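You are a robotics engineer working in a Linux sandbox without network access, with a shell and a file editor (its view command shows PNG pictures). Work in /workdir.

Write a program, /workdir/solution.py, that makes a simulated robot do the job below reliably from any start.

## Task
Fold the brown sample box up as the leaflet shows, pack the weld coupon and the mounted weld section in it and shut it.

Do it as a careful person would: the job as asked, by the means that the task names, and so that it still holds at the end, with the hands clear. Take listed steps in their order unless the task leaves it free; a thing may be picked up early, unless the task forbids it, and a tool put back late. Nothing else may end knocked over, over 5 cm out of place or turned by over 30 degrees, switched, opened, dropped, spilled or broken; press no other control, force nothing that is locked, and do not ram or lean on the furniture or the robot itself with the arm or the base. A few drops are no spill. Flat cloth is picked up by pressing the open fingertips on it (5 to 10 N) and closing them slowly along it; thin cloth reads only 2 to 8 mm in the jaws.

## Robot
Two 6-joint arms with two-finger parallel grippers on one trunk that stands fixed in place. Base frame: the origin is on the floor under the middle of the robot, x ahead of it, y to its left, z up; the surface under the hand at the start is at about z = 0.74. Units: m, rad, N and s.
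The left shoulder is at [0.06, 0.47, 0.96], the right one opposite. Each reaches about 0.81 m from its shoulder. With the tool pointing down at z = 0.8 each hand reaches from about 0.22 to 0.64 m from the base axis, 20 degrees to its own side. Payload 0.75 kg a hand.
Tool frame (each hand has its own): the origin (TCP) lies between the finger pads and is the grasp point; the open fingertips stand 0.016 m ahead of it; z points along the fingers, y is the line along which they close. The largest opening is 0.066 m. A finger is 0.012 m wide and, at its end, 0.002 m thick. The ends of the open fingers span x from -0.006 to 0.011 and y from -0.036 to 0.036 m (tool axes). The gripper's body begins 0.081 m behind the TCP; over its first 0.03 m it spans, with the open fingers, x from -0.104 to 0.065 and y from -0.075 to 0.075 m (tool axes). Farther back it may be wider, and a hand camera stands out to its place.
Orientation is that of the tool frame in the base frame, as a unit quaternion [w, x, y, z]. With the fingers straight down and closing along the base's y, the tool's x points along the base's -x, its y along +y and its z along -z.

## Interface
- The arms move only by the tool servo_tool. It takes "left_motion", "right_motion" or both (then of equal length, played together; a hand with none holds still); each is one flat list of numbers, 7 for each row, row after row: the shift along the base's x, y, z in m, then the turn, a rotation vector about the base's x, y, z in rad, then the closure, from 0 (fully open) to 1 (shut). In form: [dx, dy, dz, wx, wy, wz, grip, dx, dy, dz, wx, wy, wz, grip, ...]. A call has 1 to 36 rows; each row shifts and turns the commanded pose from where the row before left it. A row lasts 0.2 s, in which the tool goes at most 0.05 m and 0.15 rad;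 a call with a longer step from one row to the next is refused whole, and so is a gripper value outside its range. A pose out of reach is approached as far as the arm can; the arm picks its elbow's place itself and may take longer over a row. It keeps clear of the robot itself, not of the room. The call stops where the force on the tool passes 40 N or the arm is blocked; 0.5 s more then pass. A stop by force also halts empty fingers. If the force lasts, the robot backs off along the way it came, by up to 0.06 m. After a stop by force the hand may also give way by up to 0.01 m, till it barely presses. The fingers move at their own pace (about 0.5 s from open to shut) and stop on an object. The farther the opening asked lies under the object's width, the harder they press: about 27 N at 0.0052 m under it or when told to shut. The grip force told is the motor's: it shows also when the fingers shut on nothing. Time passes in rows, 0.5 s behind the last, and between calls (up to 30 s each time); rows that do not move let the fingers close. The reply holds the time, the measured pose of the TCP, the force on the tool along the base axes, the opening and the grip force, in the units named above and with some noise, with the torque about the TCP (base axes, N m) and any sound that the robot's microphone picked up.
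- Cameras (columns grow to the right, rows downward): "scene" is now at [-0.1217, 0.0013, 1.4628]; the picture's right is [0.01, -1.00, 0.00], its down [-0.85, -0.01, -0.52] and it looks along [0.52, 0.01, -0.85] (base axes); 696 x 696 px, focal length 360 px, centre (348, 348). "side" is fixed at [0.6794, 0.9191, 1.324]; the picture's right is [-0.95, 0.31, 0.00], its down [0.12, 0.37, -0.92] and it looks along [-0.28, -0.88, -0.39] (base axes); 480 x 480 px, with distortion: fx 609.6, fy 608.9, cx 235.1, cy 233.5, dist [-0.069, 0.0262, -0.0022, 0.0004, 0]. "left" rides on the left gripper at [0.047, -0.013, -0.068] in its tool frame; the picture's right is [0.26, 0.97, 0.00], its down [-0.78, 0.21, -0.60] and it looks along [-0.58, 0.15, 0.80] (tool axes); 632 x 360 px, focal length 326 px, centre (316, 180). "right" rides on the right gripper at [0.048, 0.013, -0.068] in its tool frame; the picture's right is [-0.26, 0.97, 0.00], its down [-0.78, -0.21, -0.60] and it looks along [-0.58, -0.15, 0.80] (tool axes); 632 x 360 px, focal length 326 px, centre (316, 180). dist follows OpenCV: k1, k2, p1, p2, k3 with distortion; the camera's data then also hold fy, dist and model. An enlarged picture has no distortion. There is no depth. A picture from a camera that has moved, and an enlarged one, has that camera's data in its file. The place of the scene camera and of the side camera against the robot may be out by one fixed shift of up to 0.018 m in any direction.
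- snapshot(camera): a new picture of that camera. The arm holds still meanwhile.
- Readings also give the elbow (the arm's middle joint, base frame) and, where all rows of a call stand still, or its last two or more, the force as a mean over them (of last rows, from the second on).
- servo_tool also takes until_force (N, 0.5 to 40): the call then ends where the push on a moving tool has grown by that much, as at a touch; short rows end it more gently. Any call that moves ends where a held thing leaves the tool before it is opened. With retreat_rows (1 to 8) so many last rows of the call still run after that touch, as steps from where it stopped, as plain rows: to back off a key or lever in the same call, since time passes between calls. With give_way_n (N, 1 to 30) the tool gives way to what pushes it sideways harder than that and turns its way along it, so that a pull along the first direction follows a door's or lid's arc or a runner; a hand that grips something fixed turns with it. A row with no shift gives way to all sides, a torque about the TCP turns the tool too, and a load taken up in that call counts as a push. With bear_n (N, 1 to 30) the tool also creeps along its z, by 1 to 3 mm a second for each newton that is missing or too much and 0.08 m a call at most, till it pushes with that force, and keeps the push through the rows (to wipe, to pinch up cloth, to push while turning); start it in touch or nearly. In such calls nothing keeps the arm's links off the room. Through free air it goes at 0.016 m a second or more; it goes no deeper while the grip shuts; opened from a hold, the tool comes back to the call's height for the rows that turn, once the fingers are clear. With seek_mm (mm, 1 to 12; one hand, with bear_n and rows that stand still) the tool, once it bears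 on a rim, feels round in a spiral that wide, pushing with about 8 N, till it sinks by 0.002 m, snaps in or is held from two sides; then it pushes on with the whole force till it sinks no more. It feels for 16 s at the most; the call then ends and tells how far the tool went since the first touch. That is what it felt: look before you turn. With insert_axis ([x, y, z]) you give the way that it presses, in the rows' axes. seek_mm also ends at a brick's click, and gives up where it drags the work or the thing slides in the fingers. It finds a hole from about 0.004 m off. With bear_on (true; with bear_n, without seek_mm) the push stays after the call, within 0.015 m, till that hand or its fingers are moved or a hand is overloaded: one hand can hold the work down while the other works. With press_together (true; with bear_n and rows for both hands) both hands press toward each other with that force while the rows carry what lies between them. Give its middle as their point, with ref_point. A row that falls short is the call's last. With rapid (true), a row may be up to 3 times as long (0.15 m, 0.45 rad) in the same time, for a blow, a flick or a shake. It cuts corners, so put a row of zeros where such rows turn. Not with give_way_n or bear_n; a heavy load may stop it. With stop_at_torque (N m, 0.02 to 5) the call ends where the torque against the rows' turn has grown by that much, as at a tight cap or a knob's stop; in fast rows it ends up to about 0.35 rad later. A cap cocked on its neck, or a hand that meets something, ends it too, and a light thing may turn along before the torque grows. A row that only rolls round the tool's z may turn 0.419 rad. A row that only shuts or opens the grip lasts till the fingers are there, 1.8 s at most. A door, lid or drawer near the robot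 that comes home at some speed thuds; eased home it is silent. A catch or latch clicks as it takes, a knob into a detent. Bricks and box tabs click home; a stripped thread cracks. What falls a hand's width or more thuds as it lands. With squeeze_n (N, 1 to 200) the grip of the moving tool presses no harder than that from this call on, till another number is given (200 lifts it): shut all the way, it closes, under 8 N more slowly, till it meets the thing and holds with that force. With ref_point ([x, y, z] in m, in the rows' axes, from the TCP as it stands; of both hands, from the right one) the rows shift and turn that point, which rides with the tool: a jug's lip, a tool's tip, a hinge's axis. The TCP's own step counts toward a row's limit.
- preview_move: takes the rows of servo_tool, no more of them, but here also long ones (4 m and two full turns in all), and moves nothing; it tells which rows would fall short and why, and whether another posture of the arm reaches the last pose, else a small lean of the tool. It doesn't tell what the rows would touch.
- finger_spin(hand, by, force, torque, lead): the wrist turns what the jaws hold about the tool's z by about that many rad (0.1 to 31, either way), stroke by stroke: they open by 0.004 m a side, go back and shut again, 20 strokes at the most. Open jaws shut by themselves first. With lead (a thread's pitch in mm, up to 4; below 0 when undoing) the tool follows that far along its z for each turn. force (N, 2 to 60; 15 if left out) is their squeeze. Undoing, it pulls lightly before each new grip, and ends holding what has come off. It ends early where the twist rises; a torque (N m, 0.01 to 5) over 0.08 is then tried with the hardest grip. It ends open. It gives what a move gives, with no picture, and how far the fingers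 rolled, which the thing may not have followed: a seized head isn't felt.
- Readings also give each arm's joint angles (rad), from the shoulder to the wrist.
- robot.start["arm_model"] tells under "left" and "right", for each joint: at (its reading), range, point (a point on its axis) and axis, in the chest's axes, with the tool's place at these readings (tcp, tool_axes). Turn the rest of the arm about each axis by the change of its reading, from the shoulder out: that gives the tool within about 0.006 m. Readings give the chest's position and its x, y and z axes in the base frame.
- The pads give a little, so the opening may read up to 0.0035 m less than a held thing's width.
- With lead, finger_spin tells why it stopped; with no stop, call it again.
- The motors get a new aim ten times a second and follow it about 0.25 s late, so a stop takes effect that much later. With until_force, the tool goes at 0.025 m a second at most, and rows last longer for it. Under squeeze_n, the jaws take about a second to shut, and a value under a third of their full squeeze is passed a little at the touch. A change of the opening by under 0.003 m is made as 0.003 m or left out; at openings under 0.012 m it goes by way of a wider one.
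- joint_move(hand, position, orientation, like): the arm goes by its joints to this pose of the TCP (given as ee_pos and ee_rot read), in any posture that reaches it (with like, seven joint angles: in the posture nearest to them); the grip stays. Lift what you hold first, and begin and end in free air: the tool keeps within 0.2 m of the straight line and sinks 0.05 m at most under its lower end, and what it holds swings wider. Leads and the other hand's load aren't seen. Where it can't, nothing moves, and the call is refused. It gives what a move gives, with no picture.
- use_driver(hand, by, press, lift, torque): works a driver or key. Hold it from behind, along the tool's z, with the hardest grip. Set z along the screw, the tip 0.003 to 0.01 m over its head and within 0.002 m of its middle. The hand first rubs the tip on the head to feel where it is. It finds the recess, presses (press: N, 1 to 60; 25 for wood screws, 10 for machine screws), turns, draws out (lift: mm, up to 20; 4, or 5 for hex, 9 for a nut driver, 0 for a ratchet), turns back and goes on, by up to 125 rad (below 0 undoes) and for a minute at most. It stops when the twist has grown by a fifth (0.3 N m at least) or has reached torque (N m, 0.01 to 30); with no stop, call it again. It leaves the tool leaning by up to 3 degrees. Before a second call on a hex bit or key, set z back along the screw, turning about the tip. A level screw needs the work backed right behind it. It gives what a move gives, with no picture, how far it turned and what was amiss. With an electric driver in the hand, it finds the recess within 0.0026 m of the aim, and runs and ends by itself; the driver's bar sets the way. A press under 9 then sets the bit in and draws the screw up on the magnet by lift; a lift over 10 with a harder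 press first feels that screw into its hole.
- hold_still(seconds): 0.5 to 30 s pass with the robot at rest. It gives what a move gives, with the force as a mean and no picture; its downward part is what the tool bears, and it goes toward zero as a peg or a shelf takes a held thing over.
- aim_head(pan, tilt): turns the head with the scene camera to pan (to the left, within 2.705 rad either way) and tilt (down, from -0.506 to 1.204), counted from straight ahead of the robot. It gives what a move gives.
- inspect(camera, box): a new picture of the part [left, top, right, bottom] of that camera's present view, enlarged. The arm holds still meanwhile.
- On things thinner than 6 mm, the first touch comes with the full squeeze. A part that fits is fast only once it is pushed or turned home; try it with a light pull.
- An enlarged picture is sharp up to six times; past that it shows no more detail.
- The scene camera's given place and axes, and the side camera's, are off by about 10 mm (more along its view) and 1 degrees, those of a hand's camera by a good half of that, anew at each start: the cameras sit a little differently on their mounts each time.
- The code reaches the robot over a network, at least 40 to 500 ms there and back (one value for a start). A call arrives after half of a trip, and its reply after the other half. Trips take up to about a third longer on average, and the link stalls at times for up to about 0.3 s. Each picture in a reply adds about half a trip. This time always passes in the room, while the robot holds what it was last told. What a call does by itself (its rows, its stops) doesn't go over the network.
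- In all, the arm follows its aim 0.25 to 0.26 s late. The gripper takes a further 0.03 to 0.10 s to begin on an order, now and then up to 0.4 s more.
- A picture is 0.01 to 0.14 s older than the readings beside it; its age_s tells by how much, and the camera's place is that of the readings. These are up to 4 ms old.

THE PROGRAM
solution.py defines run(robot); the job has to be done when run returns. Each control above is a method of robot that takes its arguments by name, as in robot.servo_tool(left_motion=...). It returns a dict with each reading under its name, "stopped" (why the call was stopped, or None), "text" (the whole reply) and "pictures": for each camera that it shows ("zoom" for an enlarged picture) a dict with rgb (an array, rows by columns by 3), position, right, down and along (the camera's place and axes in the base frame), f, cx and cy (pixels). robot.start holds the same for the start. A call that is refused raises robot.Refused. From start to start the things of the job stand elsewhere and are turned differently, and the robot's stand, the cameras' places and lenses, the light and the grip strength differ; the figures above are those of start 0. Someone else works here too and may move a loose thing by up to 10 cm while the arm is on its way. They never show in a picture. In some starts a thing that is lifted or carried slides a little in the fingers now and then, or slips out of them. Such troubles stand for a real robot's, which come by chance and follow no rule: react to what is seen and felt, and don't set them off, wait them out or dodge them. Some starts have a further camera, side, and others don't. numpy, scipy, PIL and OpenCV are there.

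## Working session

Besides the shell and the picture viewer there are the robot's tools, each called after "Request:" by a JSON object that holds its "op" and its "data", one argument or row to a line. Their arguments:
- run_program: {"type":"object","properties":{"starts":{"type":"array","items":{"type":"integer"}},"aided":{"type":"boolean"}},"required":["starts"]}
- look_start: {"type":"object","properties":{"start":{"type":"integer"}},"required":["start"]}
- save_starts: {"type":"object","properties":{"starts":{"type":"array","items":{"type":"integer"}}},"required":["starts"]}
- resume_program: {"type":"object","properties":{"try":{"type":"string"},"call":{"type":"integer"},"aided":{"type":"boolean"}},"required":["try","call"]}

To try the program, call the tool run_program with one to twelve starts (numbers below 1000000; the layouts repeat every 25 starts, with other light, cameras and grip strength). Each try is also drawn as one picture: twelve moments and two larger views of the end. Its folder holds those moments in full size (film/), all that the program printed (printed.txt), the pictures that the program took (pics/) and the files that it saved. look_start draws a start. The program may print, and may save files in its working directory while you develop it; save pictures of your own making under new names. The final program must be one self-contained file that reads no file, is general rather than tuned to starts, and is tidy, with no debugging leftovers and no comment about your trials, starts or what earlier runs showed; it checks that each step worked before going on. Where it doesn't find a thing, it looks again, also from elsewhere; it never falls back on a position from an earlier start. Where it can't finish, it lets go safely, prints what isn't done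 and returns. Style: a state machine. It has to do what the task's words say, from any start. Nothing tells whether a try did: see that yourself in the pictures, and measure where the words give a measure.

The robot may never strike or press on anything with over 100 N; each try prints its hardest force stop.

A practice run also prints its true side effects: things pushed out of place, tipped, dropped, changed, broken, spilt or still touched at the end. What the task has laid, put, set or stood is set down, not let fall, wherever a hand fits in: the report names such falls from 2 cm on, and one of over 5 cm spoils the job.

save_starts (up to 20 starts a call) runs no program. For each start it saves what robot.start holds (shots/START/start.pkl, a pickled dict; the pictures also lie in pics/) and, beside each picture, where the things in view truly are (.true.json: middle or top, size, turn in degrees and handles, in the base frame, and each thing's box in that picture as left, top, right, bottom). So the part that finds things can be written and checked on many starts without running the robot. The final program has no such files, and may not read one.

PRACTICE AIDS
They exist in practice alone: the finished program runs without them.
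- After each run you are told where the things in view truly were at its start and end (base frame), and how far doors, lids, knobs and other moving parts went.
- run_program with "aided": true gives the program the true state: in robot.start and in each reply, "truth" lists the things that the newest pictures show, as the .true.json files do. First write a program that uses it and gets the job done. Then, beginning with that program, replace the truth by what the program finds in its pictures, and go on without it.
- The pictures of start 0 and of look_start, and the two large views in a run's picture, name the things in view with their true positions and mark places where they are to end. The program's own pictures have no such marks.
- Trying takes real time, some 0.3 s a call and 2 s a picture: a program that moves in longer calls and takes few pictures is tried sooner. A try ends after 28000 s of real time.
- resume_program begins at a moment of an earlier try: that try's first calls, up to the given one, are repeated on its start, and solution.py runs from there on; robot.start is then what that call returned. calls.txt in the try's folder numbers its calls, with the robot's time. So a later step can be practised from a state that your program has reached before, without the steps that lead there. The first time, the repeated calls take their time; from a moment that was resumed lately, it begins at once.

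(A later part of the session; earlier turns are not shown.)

View /workdir/runs/073_start243/film.png

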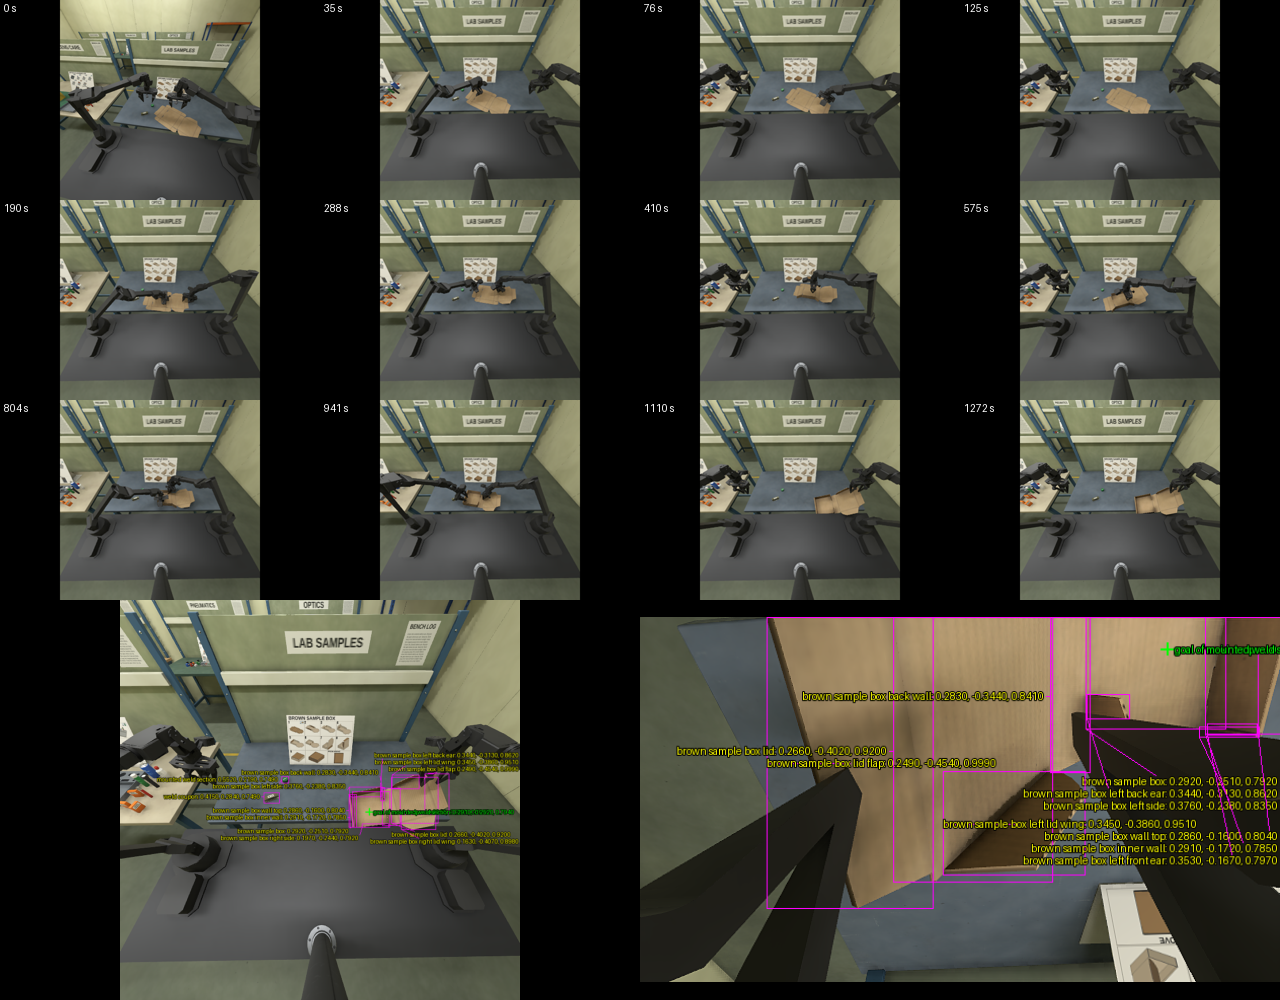

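View /workdir/runs/073_start246/film.png

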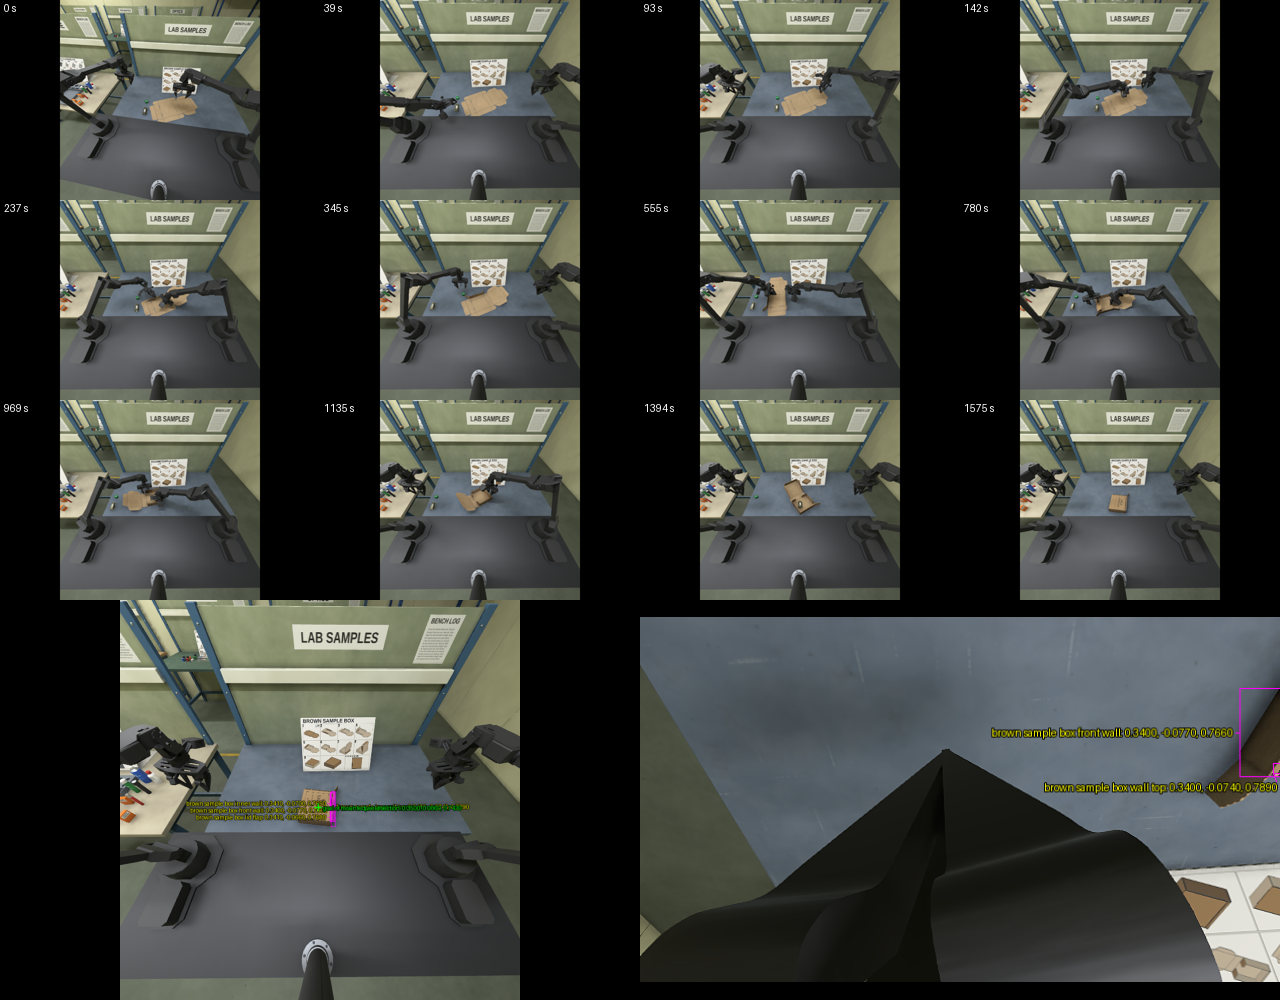

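```bash
cd /workdir; sed -n 2139,2686p solution.py
```

```text
def held(box, name):
    """Whether the box's shape leaves this crease no play that could be seen."""
    return box.rolled and name in TRAY or box.shut and name not in ("back wall", "lid")


def stays(box):
    """The front wall springs back unless the inner wall hooks over the ears."""
    return box.angles["front wall"] < 70 or box.angles["wall top"] + box.angles["inner wall"] > 110


def hangs_on(name, crease):
    return name == crease or name != "floor" and hangs_on(PANELS[name].parent, crease)


MOVED_BY = np.array([[hangs_on(name, crease) for crease in CREASES] for name in NAMES])


class Fit:
    """The evidence in one view for where the box stands and how it is folded."""

    def __init__(self, view, colours, room):
        self.view = view
        self.card = np.float32(np.clip(4 * colours.warmth(view) - 2.8, -1, 1 - backdrop(view, room)) * (view.hidden < 0.01))
        self.coarse = cv2.resize(self.card, view.size // 2, interpolation=cv2.INTER_AREA)

    def search(self, box, guesses):
        """The place, with the turn of one of these guesses and not far from it, where the box covers the most card."""
        view, plane = self.view, Plane(self.view, cell=0.005)
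        card, best = sample(self.card, view.project(plane.points)) * plane.known, (-np.inf, None)
        for guess in guesses:
            there = box.at(guess)
            shadow = [view.on_plane(view.project(there.point(name, panel.corners)), TABLE) - guess.p for name, panel in PANELS.items()]
            score = cv2.filter2D(card, -1, plane.stencil(shadow, 0, 90), borderType=cv2.BORDER_CONSTANT)
            score -= 400 * np.linalg.norm(plane.xy - guess.p[:2], axis=-1)
            cell = np.unravel_index(score.argmax(), score.shape)
            best = max(best, (score[cell], Place(*plane.xy[cell], guess.yaw)), key=lambda pair: pair[0])
        return best[1]

    def score(self, box, place):
        """The card that the box covers, and the edges that it explains."""
        view, box = self.view, box.at(place)
        pixel = np.linalg.norm(view.p - place.p - UP * TABLE) / view.f
        covered = np.sum(silhouette(view, box, 2) * self.coarse) * (2 * pixel) ** 2 / 2e-5
        outline = Outline(view, box)
        crowd = np.exp(-cdist(outline.uv, outline.uv, "sqeuclidean") * (pixel / 0.005) ** 2).sum(1)
        return covered + 5 * np.sum((outline.profile(view, 2).max(1, initial=0) - 0.2) / crowd) - self.odd_shades(box)

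    def odd_shades(self, box):
        """Card is equally bright on both sides of a flat crease, and seldom so across a folded one."""
        spots = np.array([[box.point(name, panel.at(out, along * panel.width)) for along in (-0.3, -0.1, 0.1, 0.3)]
                          for crease in SHADED for panel in [PANELS[crease]] for name, out in ((crease, 0.018), (panel.parent, -0.018))])
        points, view = spots.reshape(-1, 3), self.view
        reach, uv = hits([box.frame(name) for name in NAMES], view.p, points), view.project(points)
        seen = ((reach.min(0) > 0.993) & (sample(self.card, uv) > 0)).reshape(-1, 2, 4).all(1)
        step = abs(np.diff(sample(view.light, uv).reshape(-1, 2, 4), axis=1)[:, 0])
        angles = np.abs([[box.angles[name]] for name in SHADED])
        uneven, even = np.clip((step - 0.06) / 0.12, 0, 1), np.clip((0.07 - step) / 0.05, 0, 1)
        return np.sum(seen * (4 * (angles < 15) * uneven + 3 * (angles > 55) * even))

    def scan(self, box, place, name, changing):
        """The box with this crease at whatever angle fits clearly better. One that was not worked on can only have jumped."""
        now, (low, high) = box.angles[name], SWING.get(name, (-45 if "ear" in name else 0, 130))
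        step = 2.5 if name in ("lid", "back wall") else 5
        least, toll = (step, 2) if changing else (20, 8)
        boxes = [box.folded({name: a}) for a in np.arange(low, high, step) if abs(a - now) > least and not held(box, name)]
        return max([box, *filter(stays, boxes)], key=lambda b: self.score(b, place) - toll * (b is not box))

    def refine(self, box, place, reaches, play):
        """Draws the box's edges onto those in the picture; each crease has about so many degrees of play."""
        fixed = [held(box, name) or abs(box.angles[name]) < 0.1 for name in CREASES]
        prior, moved = np.diag(np.r_[0.02, 0.02, 0.15, rad(np.where(fixed, 0.001, play))] ** -2), np.zeros(3 + len(CREASES))
        for reach in reaches:
            there = box.at(place)
            outline = Outline(self.view, there)
            miss, sure = outline.match(self.view, reach)
            slope = self.view.gradient(outline.points, outline.normal)
            pivots = [(UP, place.p)] + [(there.frame(n)[0] @ PANELS[n].axis, there.point(n, PANELS[n].hinge)) for n in CREASES]
            J = np.c_[slope[:, :2], np.transpose([np.sum(slope * np.cross(axis, outline.points - at), 1) for axis, at in pivots])]
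            J[:, 3:] *= MOVED_BY[outline.panel]
            step = robust_step(J, miss, sure, np.where(outline.free, 1, 1.8) * (1 + reach / 6), prior, moved)[0]
            place, moved = Place(*(np.r_[place.p[:2], place.yaw] + step[:3])), moved + step
            box = box.folded({name: box.angles[name] + change for name, change in zip(CREASES, deg(step[3:]))})
        return box, place

    def agreement(self, box, place):
        """The share of the box's free edges that the picture shows where they should be."""
        outline = Outline(self.view, box.at(place))
        return np.sum(outline.profile(self.view, 3).max(1, initial=0)[outline.free] > 0.2) / max(40, outline.free.sum())

    def strayed(self, box, place):
        """Whether the box's edges, as far as they are in sight, lie elsewhere."""
        outline = Outline(self.view, box.at(place))
        there = outline.profile(self.view, 1).max(1, initial=0)[outline.free] > 0.2
        if len(there) <= 25 or there.mean() >= 0.8:
            return False
        return there.mean() < 0.55 or self.refine(box, place, (8, 8, 5, 3), 0.3)[1].apart(place) > 0.006

    def best(self, starts, changing):
        """The shape and the place that fit best, beginning with each of these in turn."""
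        found = []
        for box, place in starts:
            box, place = self.refine(box, place, (12, 8, 5), 0.3)
            for name in changing:
                box = self.scan(box, place, name, True)
            found.append(self.refine(box, place, (8, 5), 3))
        box, place = max(found, key=lambda pair: self.score(*pair))
        for name in CREASES:
            box = self.scan(box, place, name, name in changing)
        return self.refine(box.folded(dict.fromkeys(TRAY * box.rolled, 90.0)), place, (6, 4, 4), 3)


def hypotheses(before, after, latched):
    """The shapes that a job may have left, and the creases that it may have changed. Until it is latched, the roll may spring open."""
    changed = [name for name in CREASES if abs(after.angles[name] - before.angles[name]) > 5]
    halfway = before.folded({name: (before.angles[name] + after.angles[name]) / 2 for name in changed})
    return [after] + [before, halfway] * bool(changed) + [after.folded(SPRUNG)] * (after.rolled and not latched), changed


def guesses_along(way):
    """Places along a way, and at its ends turned a little either way."""
    return [Place(*place.p[:2], place.yaw + swing) for place in way
            for swing in rad(np.arange(-24, 25, 4) if place in (way[0], way[-1]) else (-3, 0, 3))]


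# ---------------------------------------------------------------- looking

LOOKOUTS = ((0.3, 0.36, 25), (0.42, 0.28, 0), (0.38, 0.08, 0), (0.3, 0.1, 25), (0.28, 0.16, 10))


class Eyes:
    """The cameras, and what has been learnt of their faults."""

    def __init__(self, hands):
        self.hands, self.robot = hands, hands.robot
        self.fault, self.wide, self.colours, self.overview, self.wrists = np.zeros(6), None, None, None, {}

    def aim(self, pan, tilt):
        self.hands.update(self.robot.aim_head(pan=pan, tilt=tilt))
        self.fault, self.wide = np.zeros(6), View(self.robot.snapshot(camera="scene")["pictures"]["scene"])

    def picture(self, points, margin=0.0):
        """An enlarged picture of these points and their surroundings."""
        wide = self.wide.shifted(self.fault)
        uv = wide.project(points)
        half = min(np.ptp(uv, axis=0).max() / 2 + margin * wide.f / 0.9, wide.size.min() / 2 - 1)
        middle = np.clip((uv.min(0) + uv.max(0)) / 2, half, wide.size - half)
        return self.robot.inspect(camera="scene", box=[int(x) for x in (*(middle - half), *(middle + half))])["pictures"]["zoom"]

    def view(self, points, margin=0.0):
        return hide_robot(View(self.picture(points, margin)).shifted(self.fault), self.hands.arms)

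    def hand_view(self, hand):
        """A view from one hand's camera, and the colours as that camera has them."""
        arm, (mount, fingers, colours) = self.hands.arms[hand], self.wrists[hand]
        view = View(self.robot.snapshot(camera=hand)["pictures"][hand])
        view.p, view.R, view.hidden = arm.p + arm.R @ mount[0], arm.R @ mount[1], fingers
        return view, colours

    def sight_blank(self):
        """A sighting of the flat blank, and the estimate (as in `adjust`) that it leads to."""
        plane = Plane(self.view(NEARBY))
        self.colours = Colours([plane])
        places = find_blank(plane, self.colours)
        picture, found = self.picture(places[0].world(Box().cloud()), 0.05), []
        for place in places:
            sighting = Sighting(View(picture))
            sighting.view.hidden = hide_robot(View(picture).shifted(self.fault), self.hands.arms).hidden
            x = np.r_[place.p[:2], place.yaw, self.fault, np.zeros(34)]
            sighting.measure(x, True)
            found.append((sighting, x))
        sighting, x = max(found, key=lambda pair: pair[0].fits)
        if sighting.fits < 0.7:
            raise Trouble("the flat blank is not to be seen")
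        return sighting, adjust([sighting], x)

    def survey(self):
        """The blank's place and the room, as well as the scene camera alone can tell them."""
        x = self.sight_blank()[1]
        self.fault = x[3:9]
        return Place(*x[:3]), self.map_room(Place(*x[:3]))

    def map_room(self, place):
        view = self.view(NEARBY)
        score, leaflet = find_leaflet(Plane(view), self.colours)
        things = [leaflet.world(LEAFLET)] if score > 0.15 else []
        for corners in things:
            cover(view.hidden, view, corners)
        return Room(find_table(Plane(view), self.colours, place), [Solid(corners, 1) for corners in things])

    def tour(self, hand, place, room):
        """Sightings of the blank by one hand's camera."""
        arm, shots = self.hands.arms[hand], []
        for joints in viewpoints(hand, place, room):
            self.hands.travel({hand: (joints, 0.0)})
            self.hands.wait(0.5)
            shots.append((self.robot.snapshot(camera=hand)["pictures"][hand], arm.reading))
        self.hands.home(hand)
        mask = finger_mask([picture for picture, _ in shots])
        mount = fit_mount(View(shots[0][0]), shots[0][1], mask)
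        sightings = [Sighting(View(picture), hand, reading, mount) for picture, reading in shots]
        fingers = np.float32(cv2.dilate(mask[::2, ::2], np.ones((9, 9))))
        for sighting in sightings:
            sighting.view.hidden = fingers
        self.wrists[hand] = mount, fingers, Colours([Plane(sighting.view) for sighting in sightings], 4)
        return sightings

    def calibrate(self, room):
        """Finds the faults of the scene camera and of both arms from many views of the blank; returns the blank's place."""
        first, x = self.sight_blank()
        self.hands.work_at(Place(*x[:3]), Box(), room)
        sightings = [first, *(sighting for hand in HANDS for sighting in self.tour(hand, Place(*x[:3]), room))]
        if Place(*self.sight_blank()[1][:3]).apart(Place(*x[:3])) > 0.005:
            raise Trouble("the blank has been moved")
        for rough in (True, False):
            for sighting in sightings[1:]:
                sighting.measure(x, rough)
            x = adjust(sightings, x)
        agreed = Counter(s.hand for s in sightings if s.fits > 0.6 and np.linalg.norm(s.misses(x)) < 8)
        if min(agreed[hand] for hand in HANDS) < 4:
            raise Trouble("the cameras do not agree about the blank")
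        self.fault = x[3:9]
        for hand, arm in self.hands.arms.items():
            arm.calibrate(faults_of(hand, x))
        return Place(*x[:3])

    def find_box(self, before, after, way, room):
        """The box's shape and place after a job that was to bring it from one shape to the other, and along this way."""
        self.overview = self.view(NEARBY)
        wide, (shapes, changed) = Fit(self.overview, self.colours, room), hypotheses(before, after, self.hands.heard_click)
        any_turn = [Place(*way[-1].p[:2], yaw) for yaw in rad(np.arange(0, 360, 5))]
        for guesses, changing in ((guesses_along(way), changed), (any_turn, CREASES)):
            starts = [(box, wide.search(box, guesses)) for box in shapes]
            close = Fit(self.view(np.vstack([place.world(box.cloud()) for box, place in starts]), 0.04), self.colours, room)
            box, place = close.best(starts, changing)
            if close.agreement(box, place) > 0.72:
                return box, place
        raise Trouble("the box is not to be made out")

    def spot(self, name, view, colours, place, room, known=None, closer=None):
        """The item, if this view shows it. Unless it lies where it is known to, it is looked at more closely."""
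        view = copy(view)
        for _ in range(3):
            score, at = find_item(name, view, colours, room)
            if score < 0.15:
                break
            rough = Item(name, at, TABLE + CARD * all(abs(place.local(at.p)) < 0.085))
            if known and known.measured and cdist(rough.corners, known.corners).min(1).max() < 0.009:
                return known
            score, at = find_item(name, closer(rough.corners, 0.06) if closer else view, colours, room, rough)
            if score > (0.35 if rough.round else 0.52):
                return Item(name, at, rough.base, True)
            view.hidden = cover(view.hidden.copy(), view, rough.corners)
        return None

    def find_items(self, box, place, room, known):
        """The items that the last overview shows, and those that it neither shows nor misses at their known places."""
        items = {name: item for name, item in known.items() if not vacant(item, self.overview, self.colours, box.at(place))}
        for name in () if box.shut and len(items) == len(SIZES) else SIZES:
            items[name] = self.spot(name, self.overview, self.colours, place, room, items.get(name), self.view) or items.get(name)
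        return {name: item for name, item in items.items() if item}

    def seek_items(self, names, place, room):
        """Looks for items with the hands' cameras, from several places above the table."""
        items = {}
        for hand, (x, y, lean) in product(HANDS, LOOKOUTS):
            R = turn(1, rad(lean)) @ frame(-UP, np.array([0.0, 1.0, 0.0]))
            joints = inverse(hand, np.array([x, y * np.sign(SHOULDER[hand][1]), TABLE + 0.27]), R)
            if len(items) < len(names) and self.hands.clearance(hand, [joints], 0.0) > 0.04:
                self.hands.travel({hand: (joints, 0.0)})
                self.hands.wait(0.5)
                view, colours = self.hand_view(hand)
                found = (self.spot(name, view, colours, place, room) for name in names if name not in items)
                items.update({item.name: item for item in found if item})
            if (x, y, lean) == LOOKOUTS[-1]:
                self.hands.home(hand)
        return items

    def bare_table(self, spots):
        """Those of these spots round which the last overview shows nothing but table."""
        around = spots[:, None] + ring(0.02, 0.05)
        uv = self.overview.project(np.dstack([around, np.full(around.shape[:2], TABLE)]))
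        return spots[sample(np.float32(self.colours.on_table(self.overview)) * (1 - self.overview.hidden), uv).mean(1) > 0.92]

    def sees_change(self, box, place, items, room):
        """Whether the box or one of these items is no longer where it was."""
        view = self.view(NEARBY)
        return (any(vacant(item, view, self.colours, box.at(place)) for item in items)
                or Fit(view, self.colours, room).strayed(box, place))


# ---------------------------------------------------------------- the state machine

def folding(box, name, top, hold=8):
    if box.angles[name] >= 50:
        return Crimp(box, name, top + 3, hold)
    return FoldOver(box, name, top, hold) if box.angles["lid"] >= 16 or PANELS[name].parent == "lid" else RaiseLid(box)


def rolling(box):
    return RollAgain(box) if box.angles["wall top"] + box.angles["inner wall"] > 75 else RollFront(box)


def both(part, least, job, *arguments):
    return [(f"{side} {part}", least, job, (f"{side} {part}", *arguments)) for side in ("right", "left")]


# The leaflet's folds. Those of a stage may come in any order: the crease, the least angle that will do, the job and its arguments.
STAGES = (both("side", 81, folding, 152),
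          both("front ear", 72, FoldEar, 160),
          [("front wall", 28, folding, ("front wall", 88, 3))],
          [("inner wall", 76, rolling, ())],
          both("back ear", 72, FoldEar, 160),
          [("back wall", 13, CreaseBack, ())],
          [*both("wing", 87, folding, 157), ("flap", 48, folding, ("flap", 120, 4))])
HEAD_AIMS = ((0.0, 0.95), (-0.25, 0.85), (0.25, 1.05))
EASY, HARD, TRIES, OPTIONAL_TRIES, DOUBT = 2.0, 3.0, 8, 4, 15


class Stuck(Exception):
    """The job cannot be finished."""


class Packer:
    """Each state is a method that returns the next one."""

    def __init__(self, robot):
        self.hands = Hands(robot)
        self.eyes, self.tries = Eyes(self.hands), Counter()
        self.fixtures, self.box, self.place, self.items, self.folded = Room(), Box(), None, {}, set()
        self.job, self.plan, self.goal, self.barred, self.attempts, self.calibrated = None, None, None, [], [], False

    def run(self):
        state = self.survey
        while state:
            try:
                state = state()
            except (Trouble, self.hands.robot.Refused, ValueError, QhullError, cv2.error) as trouble:
                print(f"{state.__name__}: {trouble}")
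                state = self.recover
            except Stuck as reason:
                print(f"cannot go on: {reason}")
                state = self.give_up

    def count(self, what, most=TRIES):
        self.tries[what] += 1
        if self.tries[what] > most:
            raise Stuck(f"'{what}' has been tried {most} times")

    @property
    def loose(self):
        return [item for item in self.items.values() if item.base == TABLE]

    @property
    def room(self):
        return Room(self.fixtures.edges, self.fixtures.things[1:] + [item.solid for item in self.loose])

    @property
    def missing(self):
        return [name for name in SIZES if name not in self.items]

    @property
    def unpacked(self):
        return [name for name in SIZES if name in self.missing or not self.items[name].stowed(self.place)]

    def open_stages(self):
        """The folds that are still to be made. One that was good before has to have opened beyond doubt."""
        stages = [[(name, job, arguments) for name, least, job, arguments in stage
                   if self.box.angles[name] < least - DOUBT * (name in self.folded) or name == "inner wall"]
                  for stage in STAGES[4 * self.box.rolled:]]
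        self.folded = set(CREASES) - {name for stage in stages for name, *_ in stage}
        return [] if self.box.shut else [stage for stage in stages if stage]

    def open_jobs(self):
        """The jobs that may come next."""
        if not self.box.rolled:
            self.tries["tabs"] = 0
        elif not self.hands.heard_click and self.tries["tabs"] < OPTIONAL_TRIES:
            return [(RockTabs, PressTabs)[self.tries["tabs"] % 2](self.box)]
        for stage in self.open_stages():
            return [job(self.box, *arguments) for _, job, arguments in stage]
        astray = [self.items[name] for name in self.unpacked if name in self.items]
        nudges = [Nudge(self.loaded(set(SIZES) - {item.name}), item.name, self.place.of(item.place))
                  for item in astray if item.base > TABLE]
        return ([job for job in nudges if self.tries[job.name] < OPTIONAL_TRIES]
                or [packing(self.box, item, self.loose) for item in self.loose] or [Shut(self.box) for _ in range(not self.missing)])

    def loaded(self, names):
        inside = [item for name, item in self.items.items() if name in names and item.base > TABLE]
        return Box(self.box.angles, [self.place.local(item.solid.points) for item in inside])

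    def spent(self, job, place, within):
        """Whether this job has been tried about here so often that another place promises more."""
        return sum(name == job.name and at.apart(place) < within for name, at in self.attempts) >= 3

    def search(self, jobs, room, limit):
        """The best place to which the box can be slid for one of these jobs: its cost, the way there and the job."""
        routes, best = Routes(room, self.box, self.place, self.barred), (np.inf, None, None)
        for bound in np.unique(np.minimum(limit, (2.4, 3.4, 5, WORST))):
            for job in jobs:
                fresh = (choice for choice in routes.places() if not self.spent(job, choice[0], 0.1))
                cost, goal = job.best_place(room, fresh, min(bound, best[0]))
                if goal:
                    best = (cost, routes.way_to(goal), job)
            if best[1]:
                break
        return best

    def survey(self):
        self.count("find the blank")
        self.hands.home()
        self.eyes.aim(*HEAD_AIMS[(self.tries["find the blank"] - 1) % len(HEAD_AIMS)])
        self.place, self.fixtures = self.eyes.survey()
        return self.calibrate

    def calibrate(self):
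        self.place = self.eyes.calibrate(self.fixtures)
        self.fixtures, self.calibrated = self.eyes.map_room(self.place), True
        return self.look

    def look(self):
        job, old = self.job, self.place
        self.box, self.place = self.eyes.find_box(self.box, job.outcome if job else self.box, job.way if job else [old], self.fixtures)
        carried = {name: Item(name, self.place.then(old.of(item.place)), item.base)
                   for name, item in self.items.items() if item.base > TABLE}
        self.job, self.items = None, self.eyes.find_items(self.box, self.place, self.fixtures, {**self.items, **carried})
        self.box = self.loaded(SIZES)
        if self.missing and self.tries["find the items"] < 2:
            return self.seek
        return self.move if self.goal and self.place.apart(self.goal) > 0.03 else self.choose

    def seek(self):
        self.count("find the items")
        self.hands.work_at(self.place, self.box, self.room)
        self.items.update(self.eyes.seek_items(self.missing, self.place, self.fixtures))
        return self.look

    def choose(self):
        if self.box.shut:
            return self.finish
        jobs, room, self.goal = self.open_jobs(), self.room, None
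        if not jobs:
            return self.seek
        self.job, self.plan = min(((job, job.plan(room, self.place)) for job in jobs), key=lambda pair: pair[1].cost)
        here = self.plan.cost - 0.5 * self.tries["new place"] + 5 * self.spent(self.job, self.place, 0.06)
        if here > EASY and self.tries["new place"] < 8:
            cost, way, _ = self.search(jobs, room, min(here, WORST))
            cost = np.inf if self.barred else min(cost, here)
            if cost > HARD and self.loose:
                _, freed, job = self.search(jobs, self.fixtures, min(cost - 1, WORST))
                if freed and (self.plan_parking(freed, job) or self.plan_parking(freed[:len(freed) // 2 + 1], job)):
                    return self.work
            if way:
                self.tries["new place"] += 1
                self.job, self.goal, self.tries["slide"] = None, way[-1], 0
                return self.move
        if not self.plan.hand and self.job.optional:
            self.tries[self.job.name] = OPTIONAL_TRIES
            return self.choose
        if not self.plan.hand:
            raise Stuck(f"the hands cannot reach the box for '{self.job.name}'")
        self.count(self.job.name)
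        self.attempts += [(self.job.name, self.place)] * (not self.job.optional)
        self.tries["new place"], self.barred = 0, []
        return self.work

    def plan_parking(self, way, job):
        """Plans to set aside the item that is most in the way of this move and this job."""
        swept = thinned(np.vstack([way[-1].world(job.sweep), *(place.world(self.box.cloud()) for place in way)]) * [1, 1, 0], 0.02)

        def distance(point):
            return np.linalg.norm(swept[:, :2] - point[:2], axis=1).min()

        bare = self.eyes.bare_table(np.array(list(product(np.arange(0.3, 0.7, 0.03), np.arange(-0.48, 0.5, 0.03)))))
        for item in sorted(self.loose, key=lambda item: distance(item.place.p)):
            room, spots = self.room.without(item.solid), []
            for x, y in bare:
                at = np.array([[x, y, TABLE + 0.01]])
                if room.inside(at) > 0.055 and room.gap(at) > 0.075 and distance(at[0]) > max(0.05, distance(item.place.p) + 0.03):
                    reach = min(np.linalg.norm(shoulder[:2] - (x, y)) for shoulder in SHOULDER.values())
                    cramped, far = max(0, 0.22 - distance(at[0])), max(0, reach - 0.63)
                    spots.append((np.linalg.norm(item.place.p[:2] - (x, y)) + 8 * (cramped + far), x, y))
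            targets = [(self.place.of(Place(x, y, item.place.yaw + rad(swing))), cost + abs(swing) / 200)
                       for cost, x, y in sorted(spots)[:40] for swing in (0, 45, -45)]
            if targets and self.tries["park " + item.name] < 4:
                parking = Transfer(self.box, item, self.loose, targets, TABLE)
                plan = parking.plan(self.room, self.place)
                if plan.hand:
                    self.tries["park " + item.name] += 1
                    self.job, self.plan = parking, plan
                    return True
        return False

    def move(self):
        self.tries["slide"] += 1
        way = Routes(self.room, self.box, self.place, self.barred).way_to(self.goal)
        job, self.plan = sliding(self.box, self.room, way)
        if not self.plan.hand:
            self.barred += way[1:2]
        if not self.plan.hand or self.tries["slide"] > TRIES:
            return self.choose
        self.job = job
        return self.work

    def work(self):
        hands, job, plan = self.hands, self.job, self.plan
        job.way = job.way or [self.place]
        hands.work_at(self.place, self.box, job.room(self.room))
        hands.hover(plan.strokes)
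        if self.tries["things moved"] < 3 and (self.eyes.sees_change(self.box, self.place, self.loose, self.fixtures)
                                               or not job.lines_up(self.eyes, plan)):
            self.tries.update({"things moved": 1, job.name: -1})
            self.items.pop(job.name, None)
            self.job = None
        else:
            self.tries["things moved"] = 0
            try:
                job.perform(hands, plan.hand, plan.worker, plan.holder)
                self.items.update({item.name: item for item in job.moved(self.place, plan)})
            except Trouble as trouble:
                print(f"{job.name}: {trouble}")
                job.give_up(hands, plan)
            hands.work_at(job.way[-1], job.outcome, job.room(self.room))
        hands.leave(*plan.strokes)
        return self.look

    def recover(self):
        self.count("recover", 12)
        self.hands.free()
        return self.look if self.calibrated else self.survey

    def finish(self):
        self.hands.wait(10)
        self.box, self.place = self.eyes.find_box(self.box, self.box, [self.place], self.fixtures)
        if not self.box.shut:
            return self.look
        if self.loose or self.missing:
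            raise Stuck("an item lies outside the shut box")
        print("done: the box is folded, packed and shut")

    def give_up(self):
        with suppress(Trouble, self.hands.robot.Refused):
            self.hands.free()
        undone = [f"fold the {name}" for stage in self.open_stages() for name, *_ in stage] + [f"pack the {name}" for name in self.unpacked]
        print("not done:", ", ".join(undone + ["shut the box"] * (not self.box.shut)))


def run(robot):
    Packer(robot).run()
```

```bash
cd /workdir; sed -n 862,1028p solution.py; sed -n 1177,1267p solution.py; sed -n 1396,1434p solution.py
```

```text
class Hands(Body):
    def __init__(self, robot):
        super().__init__(robot)
        self.room, self.card = Room(), np.zeros((1, 3))

    def work_at(self, place, box, room):
        for arm in self.arms.values():
            arm.work = place
        self.room, self.card = room, place.world(box.cloud())

    def clearance(self, hand, steps, grip):
        gap, points, obstacle = np.inf, hand_points(grip), np.vstack([self.card, *(thing.points for thing in self.room.things)])
        for q in steps:
            p, R = forward(hand, q)[:2]
            gap = min(gap, self.room.gap(points @ R.T + p), self.room.gap(forearm(hand, q)) - 0.04,
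                      hand_gap(grip, (obstacle - p) @ R), (points @ R[2]).min() + p[2] - TABLE)
        return gap

    def travel(self, goals):
        """Takes the arms to these joint angles and grips, arching the shoulder as far as is needed to pass over things."""
        ways = {}
        for hand, (goal, grip) in goals.items():
            arm = self.arms[hand]
            start = inverse(hand, *arm.goal)
            routes = []
            for arch in (0, 0.15, 0.3, 0.45):
                up = np.array([0, -arch, 0, 0, 0, 0])
                route = [start + (goal - start) * share + up for share in (0.1, 0.9) if arch] + [goal]
                routes.append((min(0.04, self.clearance(hand, joint_steps([start, *route])[1:-1:2], grip)) - 0.01 * arch, route))
                if routes[-1][0] > 0.03:
                    break
            ways[hand] = arm.joint_way(max(routes, key=lambda r: r[0])[1], grip)
        self.move(ways)
        self.expect_free(goals, 0.06)

    def expect_free(self, hands, within):
        for hand in hands:
            if np.linalg.norm(self.arms[hand].error) > within:
                raise Trouble(f"the {hand} hand has been held up on its way")

    def ferry(self, hand, stroke, held, margin):
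        """Carries a held item, its corners given in the tool's axes, to above this stroke: round tall things and low over the rest."""
        arm, work = self.arms[hand], self.arms[hand].work
        way = [dict(to=arm.aim, R=work.R.T @ arm.goal[1]),
               *arm.joint_way([inverse(hand, work.world(stroke.tcps[0] + UP * 0.04), work.R @ stroke.R)], arm.grip)]
        places, shares = np.array([[*w["to"][:2], TABLE + 0.026] for w in way]), np.linspace(0, 1, len(way))[:, None]
        inward = unit(-work.world(places) * [1, 1, 0]) @ work.R * np.minimum(1, 4 * np.minimum(shares, 1 - shares))
        low = [thing for thing in self.room.things if thing.corners[:, 2].max() < TABLE + 0.05]
        tall = self.room.without(*low)

        def crowded(bulge):
            gaps = [min(tall.gap(work.world(at + (hand_points(0.4) - arm.point) @ w["R"].T)), tall.gap(work.world(at[None])) - 0.045)
                    for at, w in zip(places + bulge * inward, way)]
            return np.sum(np.maximum(0, 0.025 - np.array(gaps)) ** 2)

        places += min((0, 0.02, 0.04, 0.07, 0.1, 0.14, -0.04), key=crowded) * inward
        obstacle = work.local(np.vstack([self.card, *(thing.points for thing in low)]))
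        for at, w in zip(places, way):
            below = obstacle[np.linalg.norm(obstacle[:, :2] - at[:2], axis=1) < 0.06, 2].max(initial=TABLE + 0.003)
            at[2] = below + margin - (held @ w["R"][2]).min()
            while at[2] < TABLE + 0.2 and hand_gap(0.4, (obstacle - at) @ w["R"] + arm.point) < 0.008:
                at[2] += 0.01
        self.move({hand: [dict(w, to=np.r_[places[k, :2], places[max(0, k - 1):k + 2, 2].max()], step=0.025)
                          for k, w in enumerate(way)]}, holding=True)
        self.expect_free([hand], 0.014)

    def home(self, *hands):
        hands = hands or HANDS
        self.travel({hand: (HOME[hand], self.arms[hand].grip) for hand in hands})
        astray = [hand for hand in hands if np.linalg.norm(self.arms[hand].error) > 0.004]
        if astray:
            self.move({hand: self.arms[hand].joint_way([HOME[hand] - 0.06, HOME[hand]], self.arms[hand].grip) + [{}]
                       for hand in astray})
            for hand in astray:
                self.arms[hand].register()

    def hover(self, strokes):
        goals = {}
        for hand, k in strokes.items():
            arm = self.arms[hand]
            arm.point = k.point
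            goals[hand] = inverse(hand, arm.work.world(k.tcps[0] + UP * HOVER), arm.work.R @ k.R), k.grip
        self.travel(goals)

    def let_go(self, *hands, by=UP * 0.02):
        for hand in hands:
            self.arms[hand].anchor()
            self.arms[hand].bias = np.zeros(6)
        self.move({hand: [dict(push=np.zeros(3), rows=2, heading=unit(by)), dict(to=self.arms[hand].aim + by, step=0.01)]
                   for hand in hands})

    def leave(self, *hands):
        aims = {hand: self.arms[hand].aim for hand in hands}
        self.move({hand: [dict(to=aim + UP * max(0, TABLE + HOVER + 0.02 - aim[2]))] for hand, aim in aims.items()})
        self.home(*hands)

    def free(self):
        """Opens both hands, wherever they are, and takes them home. A held item is first lowered till it rests."""
        for hand, arm in self.arms.items():
            arm.restart()
            if arm.holds_item:
                with suppress(Trouble):
                    self.move({hand: [dict(to=np.r_[arm.aim[:2], TABLE + 0.008], step=0.005)]}, holding=True, until_force=20)
                self.move({hand: [dict(grip=0.2, rows=3)]})
        self.move({hand: [dict(grip=min(arm.grip, 0.5), rows=3)] for hand, arm in self.arms.items()})
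        self.leave(*HANDS)

    def touch(self, spots):
        """Lowers the fingertips till they rest on what lies at these places."""
        self.move({hand: [dict(to=at + UP * 0.03), dict(to=at + UP * 0.008, step=0.011)] for hand, at in spots.items()})
        self.expect_free(spots, 0.018)
        self.settle(*spots, within=0.0015, tries=1)
        sinking = dict(spots)
        for depth in np.arange(-0.002, 0.018, 0.003):
            before = {hand: self.arms[hand].tip[2] for hand in sinking}
            self.move({hand: [dict(to=at - UP * depth, step=0.004, heading=-UP)] for hand, at in sinking.items()})
            sinking = {hand: at for hand, at in sinking.items()
                       if depth < 0 or self.arms[hand].error[2] < 0.002 or before[hand] - self.arms[hand].tip[2] > 0.001}
            if not sinking:
                break
        for hand in spots:
            self.arms[hand].anchor(VERTICAL)

    def press(self, hand, at, force):
        self.touch({hand: at})
        self.move({hand: [dict(push=-min(force, 18) * UP, rows=3, heading=-UP)]})
        if force > 18:
            self.move({hand: [dict(push=-np.clip(force + 19 - self.arms[hand].force[2], 12, force) * UP, rows=2)]})

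    def pinch(self, hand, at):
        self.move({hand: [dict(to=at, step=0.03)]})
        self.settle(hand, within=0.002, tries=1)
        self.move({hand: [dict(grip=1.0, rows=3)]})

    def meet_edge(self, hand, way, force):
        """Slides a fingertip lightly along the table till it pushes on an edge with this force."""
        arm, hold = self.arms[hand], self.arms[other(hand)].push
        start = arm.tip
        self.move({hand: [dict(push=-UP, heading=UP, rows=2)]})
        for share in (0.15, 0.3, 0.5, 0.75, 1, 1, 1, 1):
            gone = (arm.tip - start) @ way
            self.move({hand: [dict(to=start + way * (gone + 0.0015), heading=way, rows=2, push=force * share * way - UP)],
                       other(hand): [dict(push=hold - 0.5 * force * share * way, rows=2)]})
            if (arm.tip - start) @ way > 0.02:
                break
            if share == 1 and (arm.tip - start) @ way - gone < 0.0007:
                return
        raise Trouble("the fingertip found no edge")

    def sweep(self, hand, waypoint, angles, hold, back):
        """Carries a fingertip round a crease, holds it there so that the crease sets, and goes back."""
        arm = self.arms[hand]
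        for a, b in zip(angles, angles[1:]):
            self.move({hand: [waypoint(x, 1) for x in ((a + b) / 2, b)]})
            arm.correct(0.7)
        self.settle(hand, tries=6)
        self.wait(hold)
        arm.bias = arm.bias * 0.5
        self.move({hand: [waypoint(x, 0.8 - k / 5) for k, x in enumerate(np.linspace(angles[-1], back, 6)[1:])]})


# ---------------------------------------------------------------- the jobs

PRESSING = any_roll(tool_directions((0, 15, 30, 42), 30))
FROM_THE_FRONT = [R for R in any_roll(tool_directions((50, 56), 15)) if R[1, 2] > 0.7]


class FoldOver(Job):
    """Rocks the box on its raised lid to get a finger under a flat panel, then folds that panel up and over."""

    def __init__(self, box, name, top, hold=8):
        self.name, self.top, self.hold = name, top, hold
        panel = self.panel = PANELS[name]
        self.on_lid, lid = panel.parent == "lid", box.angles["lid"] + box.angles["back wall"]
        whole_front = name == "front wall"
        length = 0.0997 if whole_front else panel.length
        self.radius, self.down = length - 0.013, box.rocked(lid) if self.on_lid else box
        tilt = deg(np.arcsin(0.026 / abs(panel.at(length, panel.rim)[1] - PANELS["lid"].hinge[1])))
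        rocked = box.rocked(np.clip(lid - tilt if self.on_lid else tilt + FLEX, 0, lid))
        angles = np.linspace(0, top, 5)[1:]
        boxes = [rocked, rocked] + [self.down.folded({name: a}) for a in angles]
        workers = []
        for along in panel.rim + np.array([0, -0.18, 0.18]) * panel.width:
            under = np.array([self.down.point(panel.parent, panel.at(d, along, -CARD / 2)) for d in (length + 0.012, self.radius)])
            arc = [self.place(a, along) for a in angles]
            for R, side, lean, cost in ramp_orientations(panel.axis, -panel.out, 18 if whole_front else 28):
                workers.append(Stroke(R, side, 0.0, [*(under + UP * overhang(R, side)), *arc],
                                      cost + ((along - panel.rim) / 0.06) ** 2, lean=lean, along=along))
        touched = (name, "inner wall", *(n for n, p in PANELS.items() if p.parent == name))
        routes = []
        for a in (0.015, -0.03):
            for b in (-0.035, 0, 0.035):
                at = PANELS[panel.parent].corners.mean(0) + UP * CARD / 2 + panel.out * a + panel.axis * b
                first = at if self.on_lid else flat(0, 205)
                routes.append((np.array([box.point("lid", first), rocked.point("lid", first), self.down.point(panel.parent, at)]),
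                               ((a - 0.015) / 0.07) ** 2 + (b / 0.07) ** 2))
        super().__init__(box.creased(name, top), Choices(workers, boxes, touched), pressing(routes, [box, rocked, boxes[-1]]),
                         (([0, 1, -2], slice(None)), (slice(0, -2), [2])))

    def place(self, angle, along):
        return self.down.folded({self.name: angle}).point(self.name, self.panel.at(self.radius, along, -0.0024))

    def perform(self, hands, hand, worker, holder):
        helper, out = other(hand), self.panel.out
        hands.move({helper: [dict(to=holder.path[0] + UP * 0.012), dict(to=holder.path[1], step=0.008)]})
        hands.settle(helper, tries=1)
        hands.touch({hand: worker.path[0]})
        level = UP * (hands.arms[hand].tip[2] - worker.path[0][2])
        outside, under = worker.path[:2] + level
        hands.move({hand: [dict(to=outside + UP * 0.005, heading=UP, rows=2), dict(to=under + UP * 0.003, step=0.008)]})
        hands.settle(hand, within=0.0015, tries=1)
        hands.move({hand: [dict(to=under, push=-6 * UP, rows=2)]})
        if not self.on_lid:
            hands.move({helper: [dict(to=holder.path[0], step=0.008), dict(to=holder.path[0] + UP * 0.035),
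                                 dict(to=holder.path[2] + UP * 0.07)]})
        hands.press(helper, holder.path[2], 26)

        def waypoint(angle, load):
            normal = rad(max(angle, 85 - worker.lean))
            force = load * CREASE * self.panel.width / self.radius
            return dict(to=self.place(angle, worker.along) + level, push=force * (UP * np.cos(normal) - out * np.sin(normal)), rows=2)

        hands.sweep(hand, waypoint, np.linspace(0, self.top, 8), self.hold, self.top * 0.45)
        hands.let_go(hand, by=out * 0.02)
        hands.let_go(helper, by=holder.path[0] - holder.path[2] + UP * 0.01 if self.on_lid else UP * 0.02)


class FoldEar(Job):
    """Pinches the ear of a standing side and turns it round its crease, into the box."""

    GRIP = 0.5

    def __init__(self, box, name, top):
        self.name, panel = name, PANELS[name]
        inward, along = -PANELS[panel.parent].out, -panel.out
        self.angles = np.linspace(box.angles[name], top, 9)
        boxes = [box] + [box.folded({panel.parent: 89 if box.rolled else UPRIGHT, name: a}) for a in self.angles]
        middle = panel.at(0.039) + inward * 0.0005
        path = [b.point(name, middle) for b in boxes]
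        frames = np.array([b.frame(name)[0] for b in boxes])
        workers = [Stroke(frames @ frame(inward + panel.out * np.tan(rad(skew)), side * UP), 0, [self.GRIP] + [1.0] * len(self.angles),
                          path, (skew / 20) ** 2) for skew in (0, 10, -10, 20, -20) for side in (-1, 1)]
        routes = [(np.array([inward * x + along * y + spot(0, 0)]), (x / 0.12) ** 2 + (y / 0.15) ** 2)
                  for x in (0, 0.045) for y in (-0.02, 0.02, 0.06)]
        super().__init__(box.creased(name, top).folded({panel.parent: 90}),
                         Choices(workers, boxes, (name, panel.parent)), pressing(routes, boxes[-1:]))

    def perform(self, hands, hand, worker, holder):
        hands.press(other(hand), holder.path[0], 14)
        hands.pinch(hand, worker.path[0])
        way = [dict(to=to, R=R) for to, R in zip(worker.path[1:], worker.turns[1:])]
        hands.move({hand: way})
        hands.wait(4)
        back = [w for w, angle in zip(way, self.angles) if angle > 0.5 * self.angles[-1]]
        hands.move({hand: back[::-1] + [dict(grip=self.GRIP, rows=2)]})
        hands.let_go(*HANDS)


class Crimp(Job):
    """Pushes a panel that already stands farther over, so that it springs back less."""

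    def __init__(self, box, name, top, hold=8):
        self.name, self.hold, panel = name, hold, PANELS[name]
        self.panel, self.radius = panel, panel.length - 0.013
        self.down = box.rocked(box.angles["lid"] + box.angles["back wall"]) if panel.parent == "lid" else box
        self.angles = np.linspace(box.angles[name], top, 5)
        boxes = [self.down.folded({name: a}) for a in (self.angles[0], *self.angles)]
        workers = []
        for along in panel.rim + np.array([0, -0.18, 0.18]) * panel.width:
            arc, cost = [self.place(a, along) for a in self.angles], ((along - panel.rim) / 0.06) ** 2
            workers += [Stroke(R, 0, 1.0, [arc[0] + panel.out * 0.022, *arc], cost + 3 * (0.6 + R[:, 2] @ panel.out) ** 2, along=along)
                        for R in PRESSING if R[:, 2] @ panel.out < -0.2]
        routes = [(np.array([b.point(panel.parent, at) for b in (box, self.down)]), ((a - 0.015) / 0.07) ** 2 + (k / 0.07) ** 2)
                  for a in (0.015, -0.03) for k in (-0.035, 0, 0.035)
                  for at in [PANELS[panel.parent].corners.mean(0) + UP * CARD / 2 + panel.out * a + panel.axis * k]]
        touched = (name, *(n for n, p in PANELS.items() if p.parent == name))
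        super().__init__(box.creased(name, top), Choices(workers, boxes, touched), pressing(routes, [box, boxes[-1]]))

    def place(self, angle, along):
        return self.down.folded({self.name: angle}).point(self.name, self.panel.at(self.radius, along, -0.004))

    def perform(self, hands, hand, worker, holder):
        helper, out = other(hand), self.panel.out
        hands.move({helper: [dict(to=holder.path[0] + UP * 0.012), dict(to=holder.path[1] + UP * 0.03, step=0.01)]})
        hands.press(helper, holder.path[1], 26)
        hands.move({hand: [dict(to=worker.path[0], step=0.03)]})
        hands.settle(hand, within=0.002, tries=1)

        def waypoint(angle, load):
            force = load * CREASE * self.panel.width / self.radius * min(1, (angle - self.angles[0]) / 40)
            return dict(to=self.place(angle, worker.along), push=force * (UP * np.cos(rad(angle)) - out * np.sin(rad(angle))), rows=2)

        hands.sweep(hand, waypoint, self.angles, self.hold, self.angles[-1] * 0.55)
        hands.let_go(hand, by=out * 0.02)
        hands.let_go(helper, by=holder.path[0] - holder.path[1] + UP * 0.015)
```

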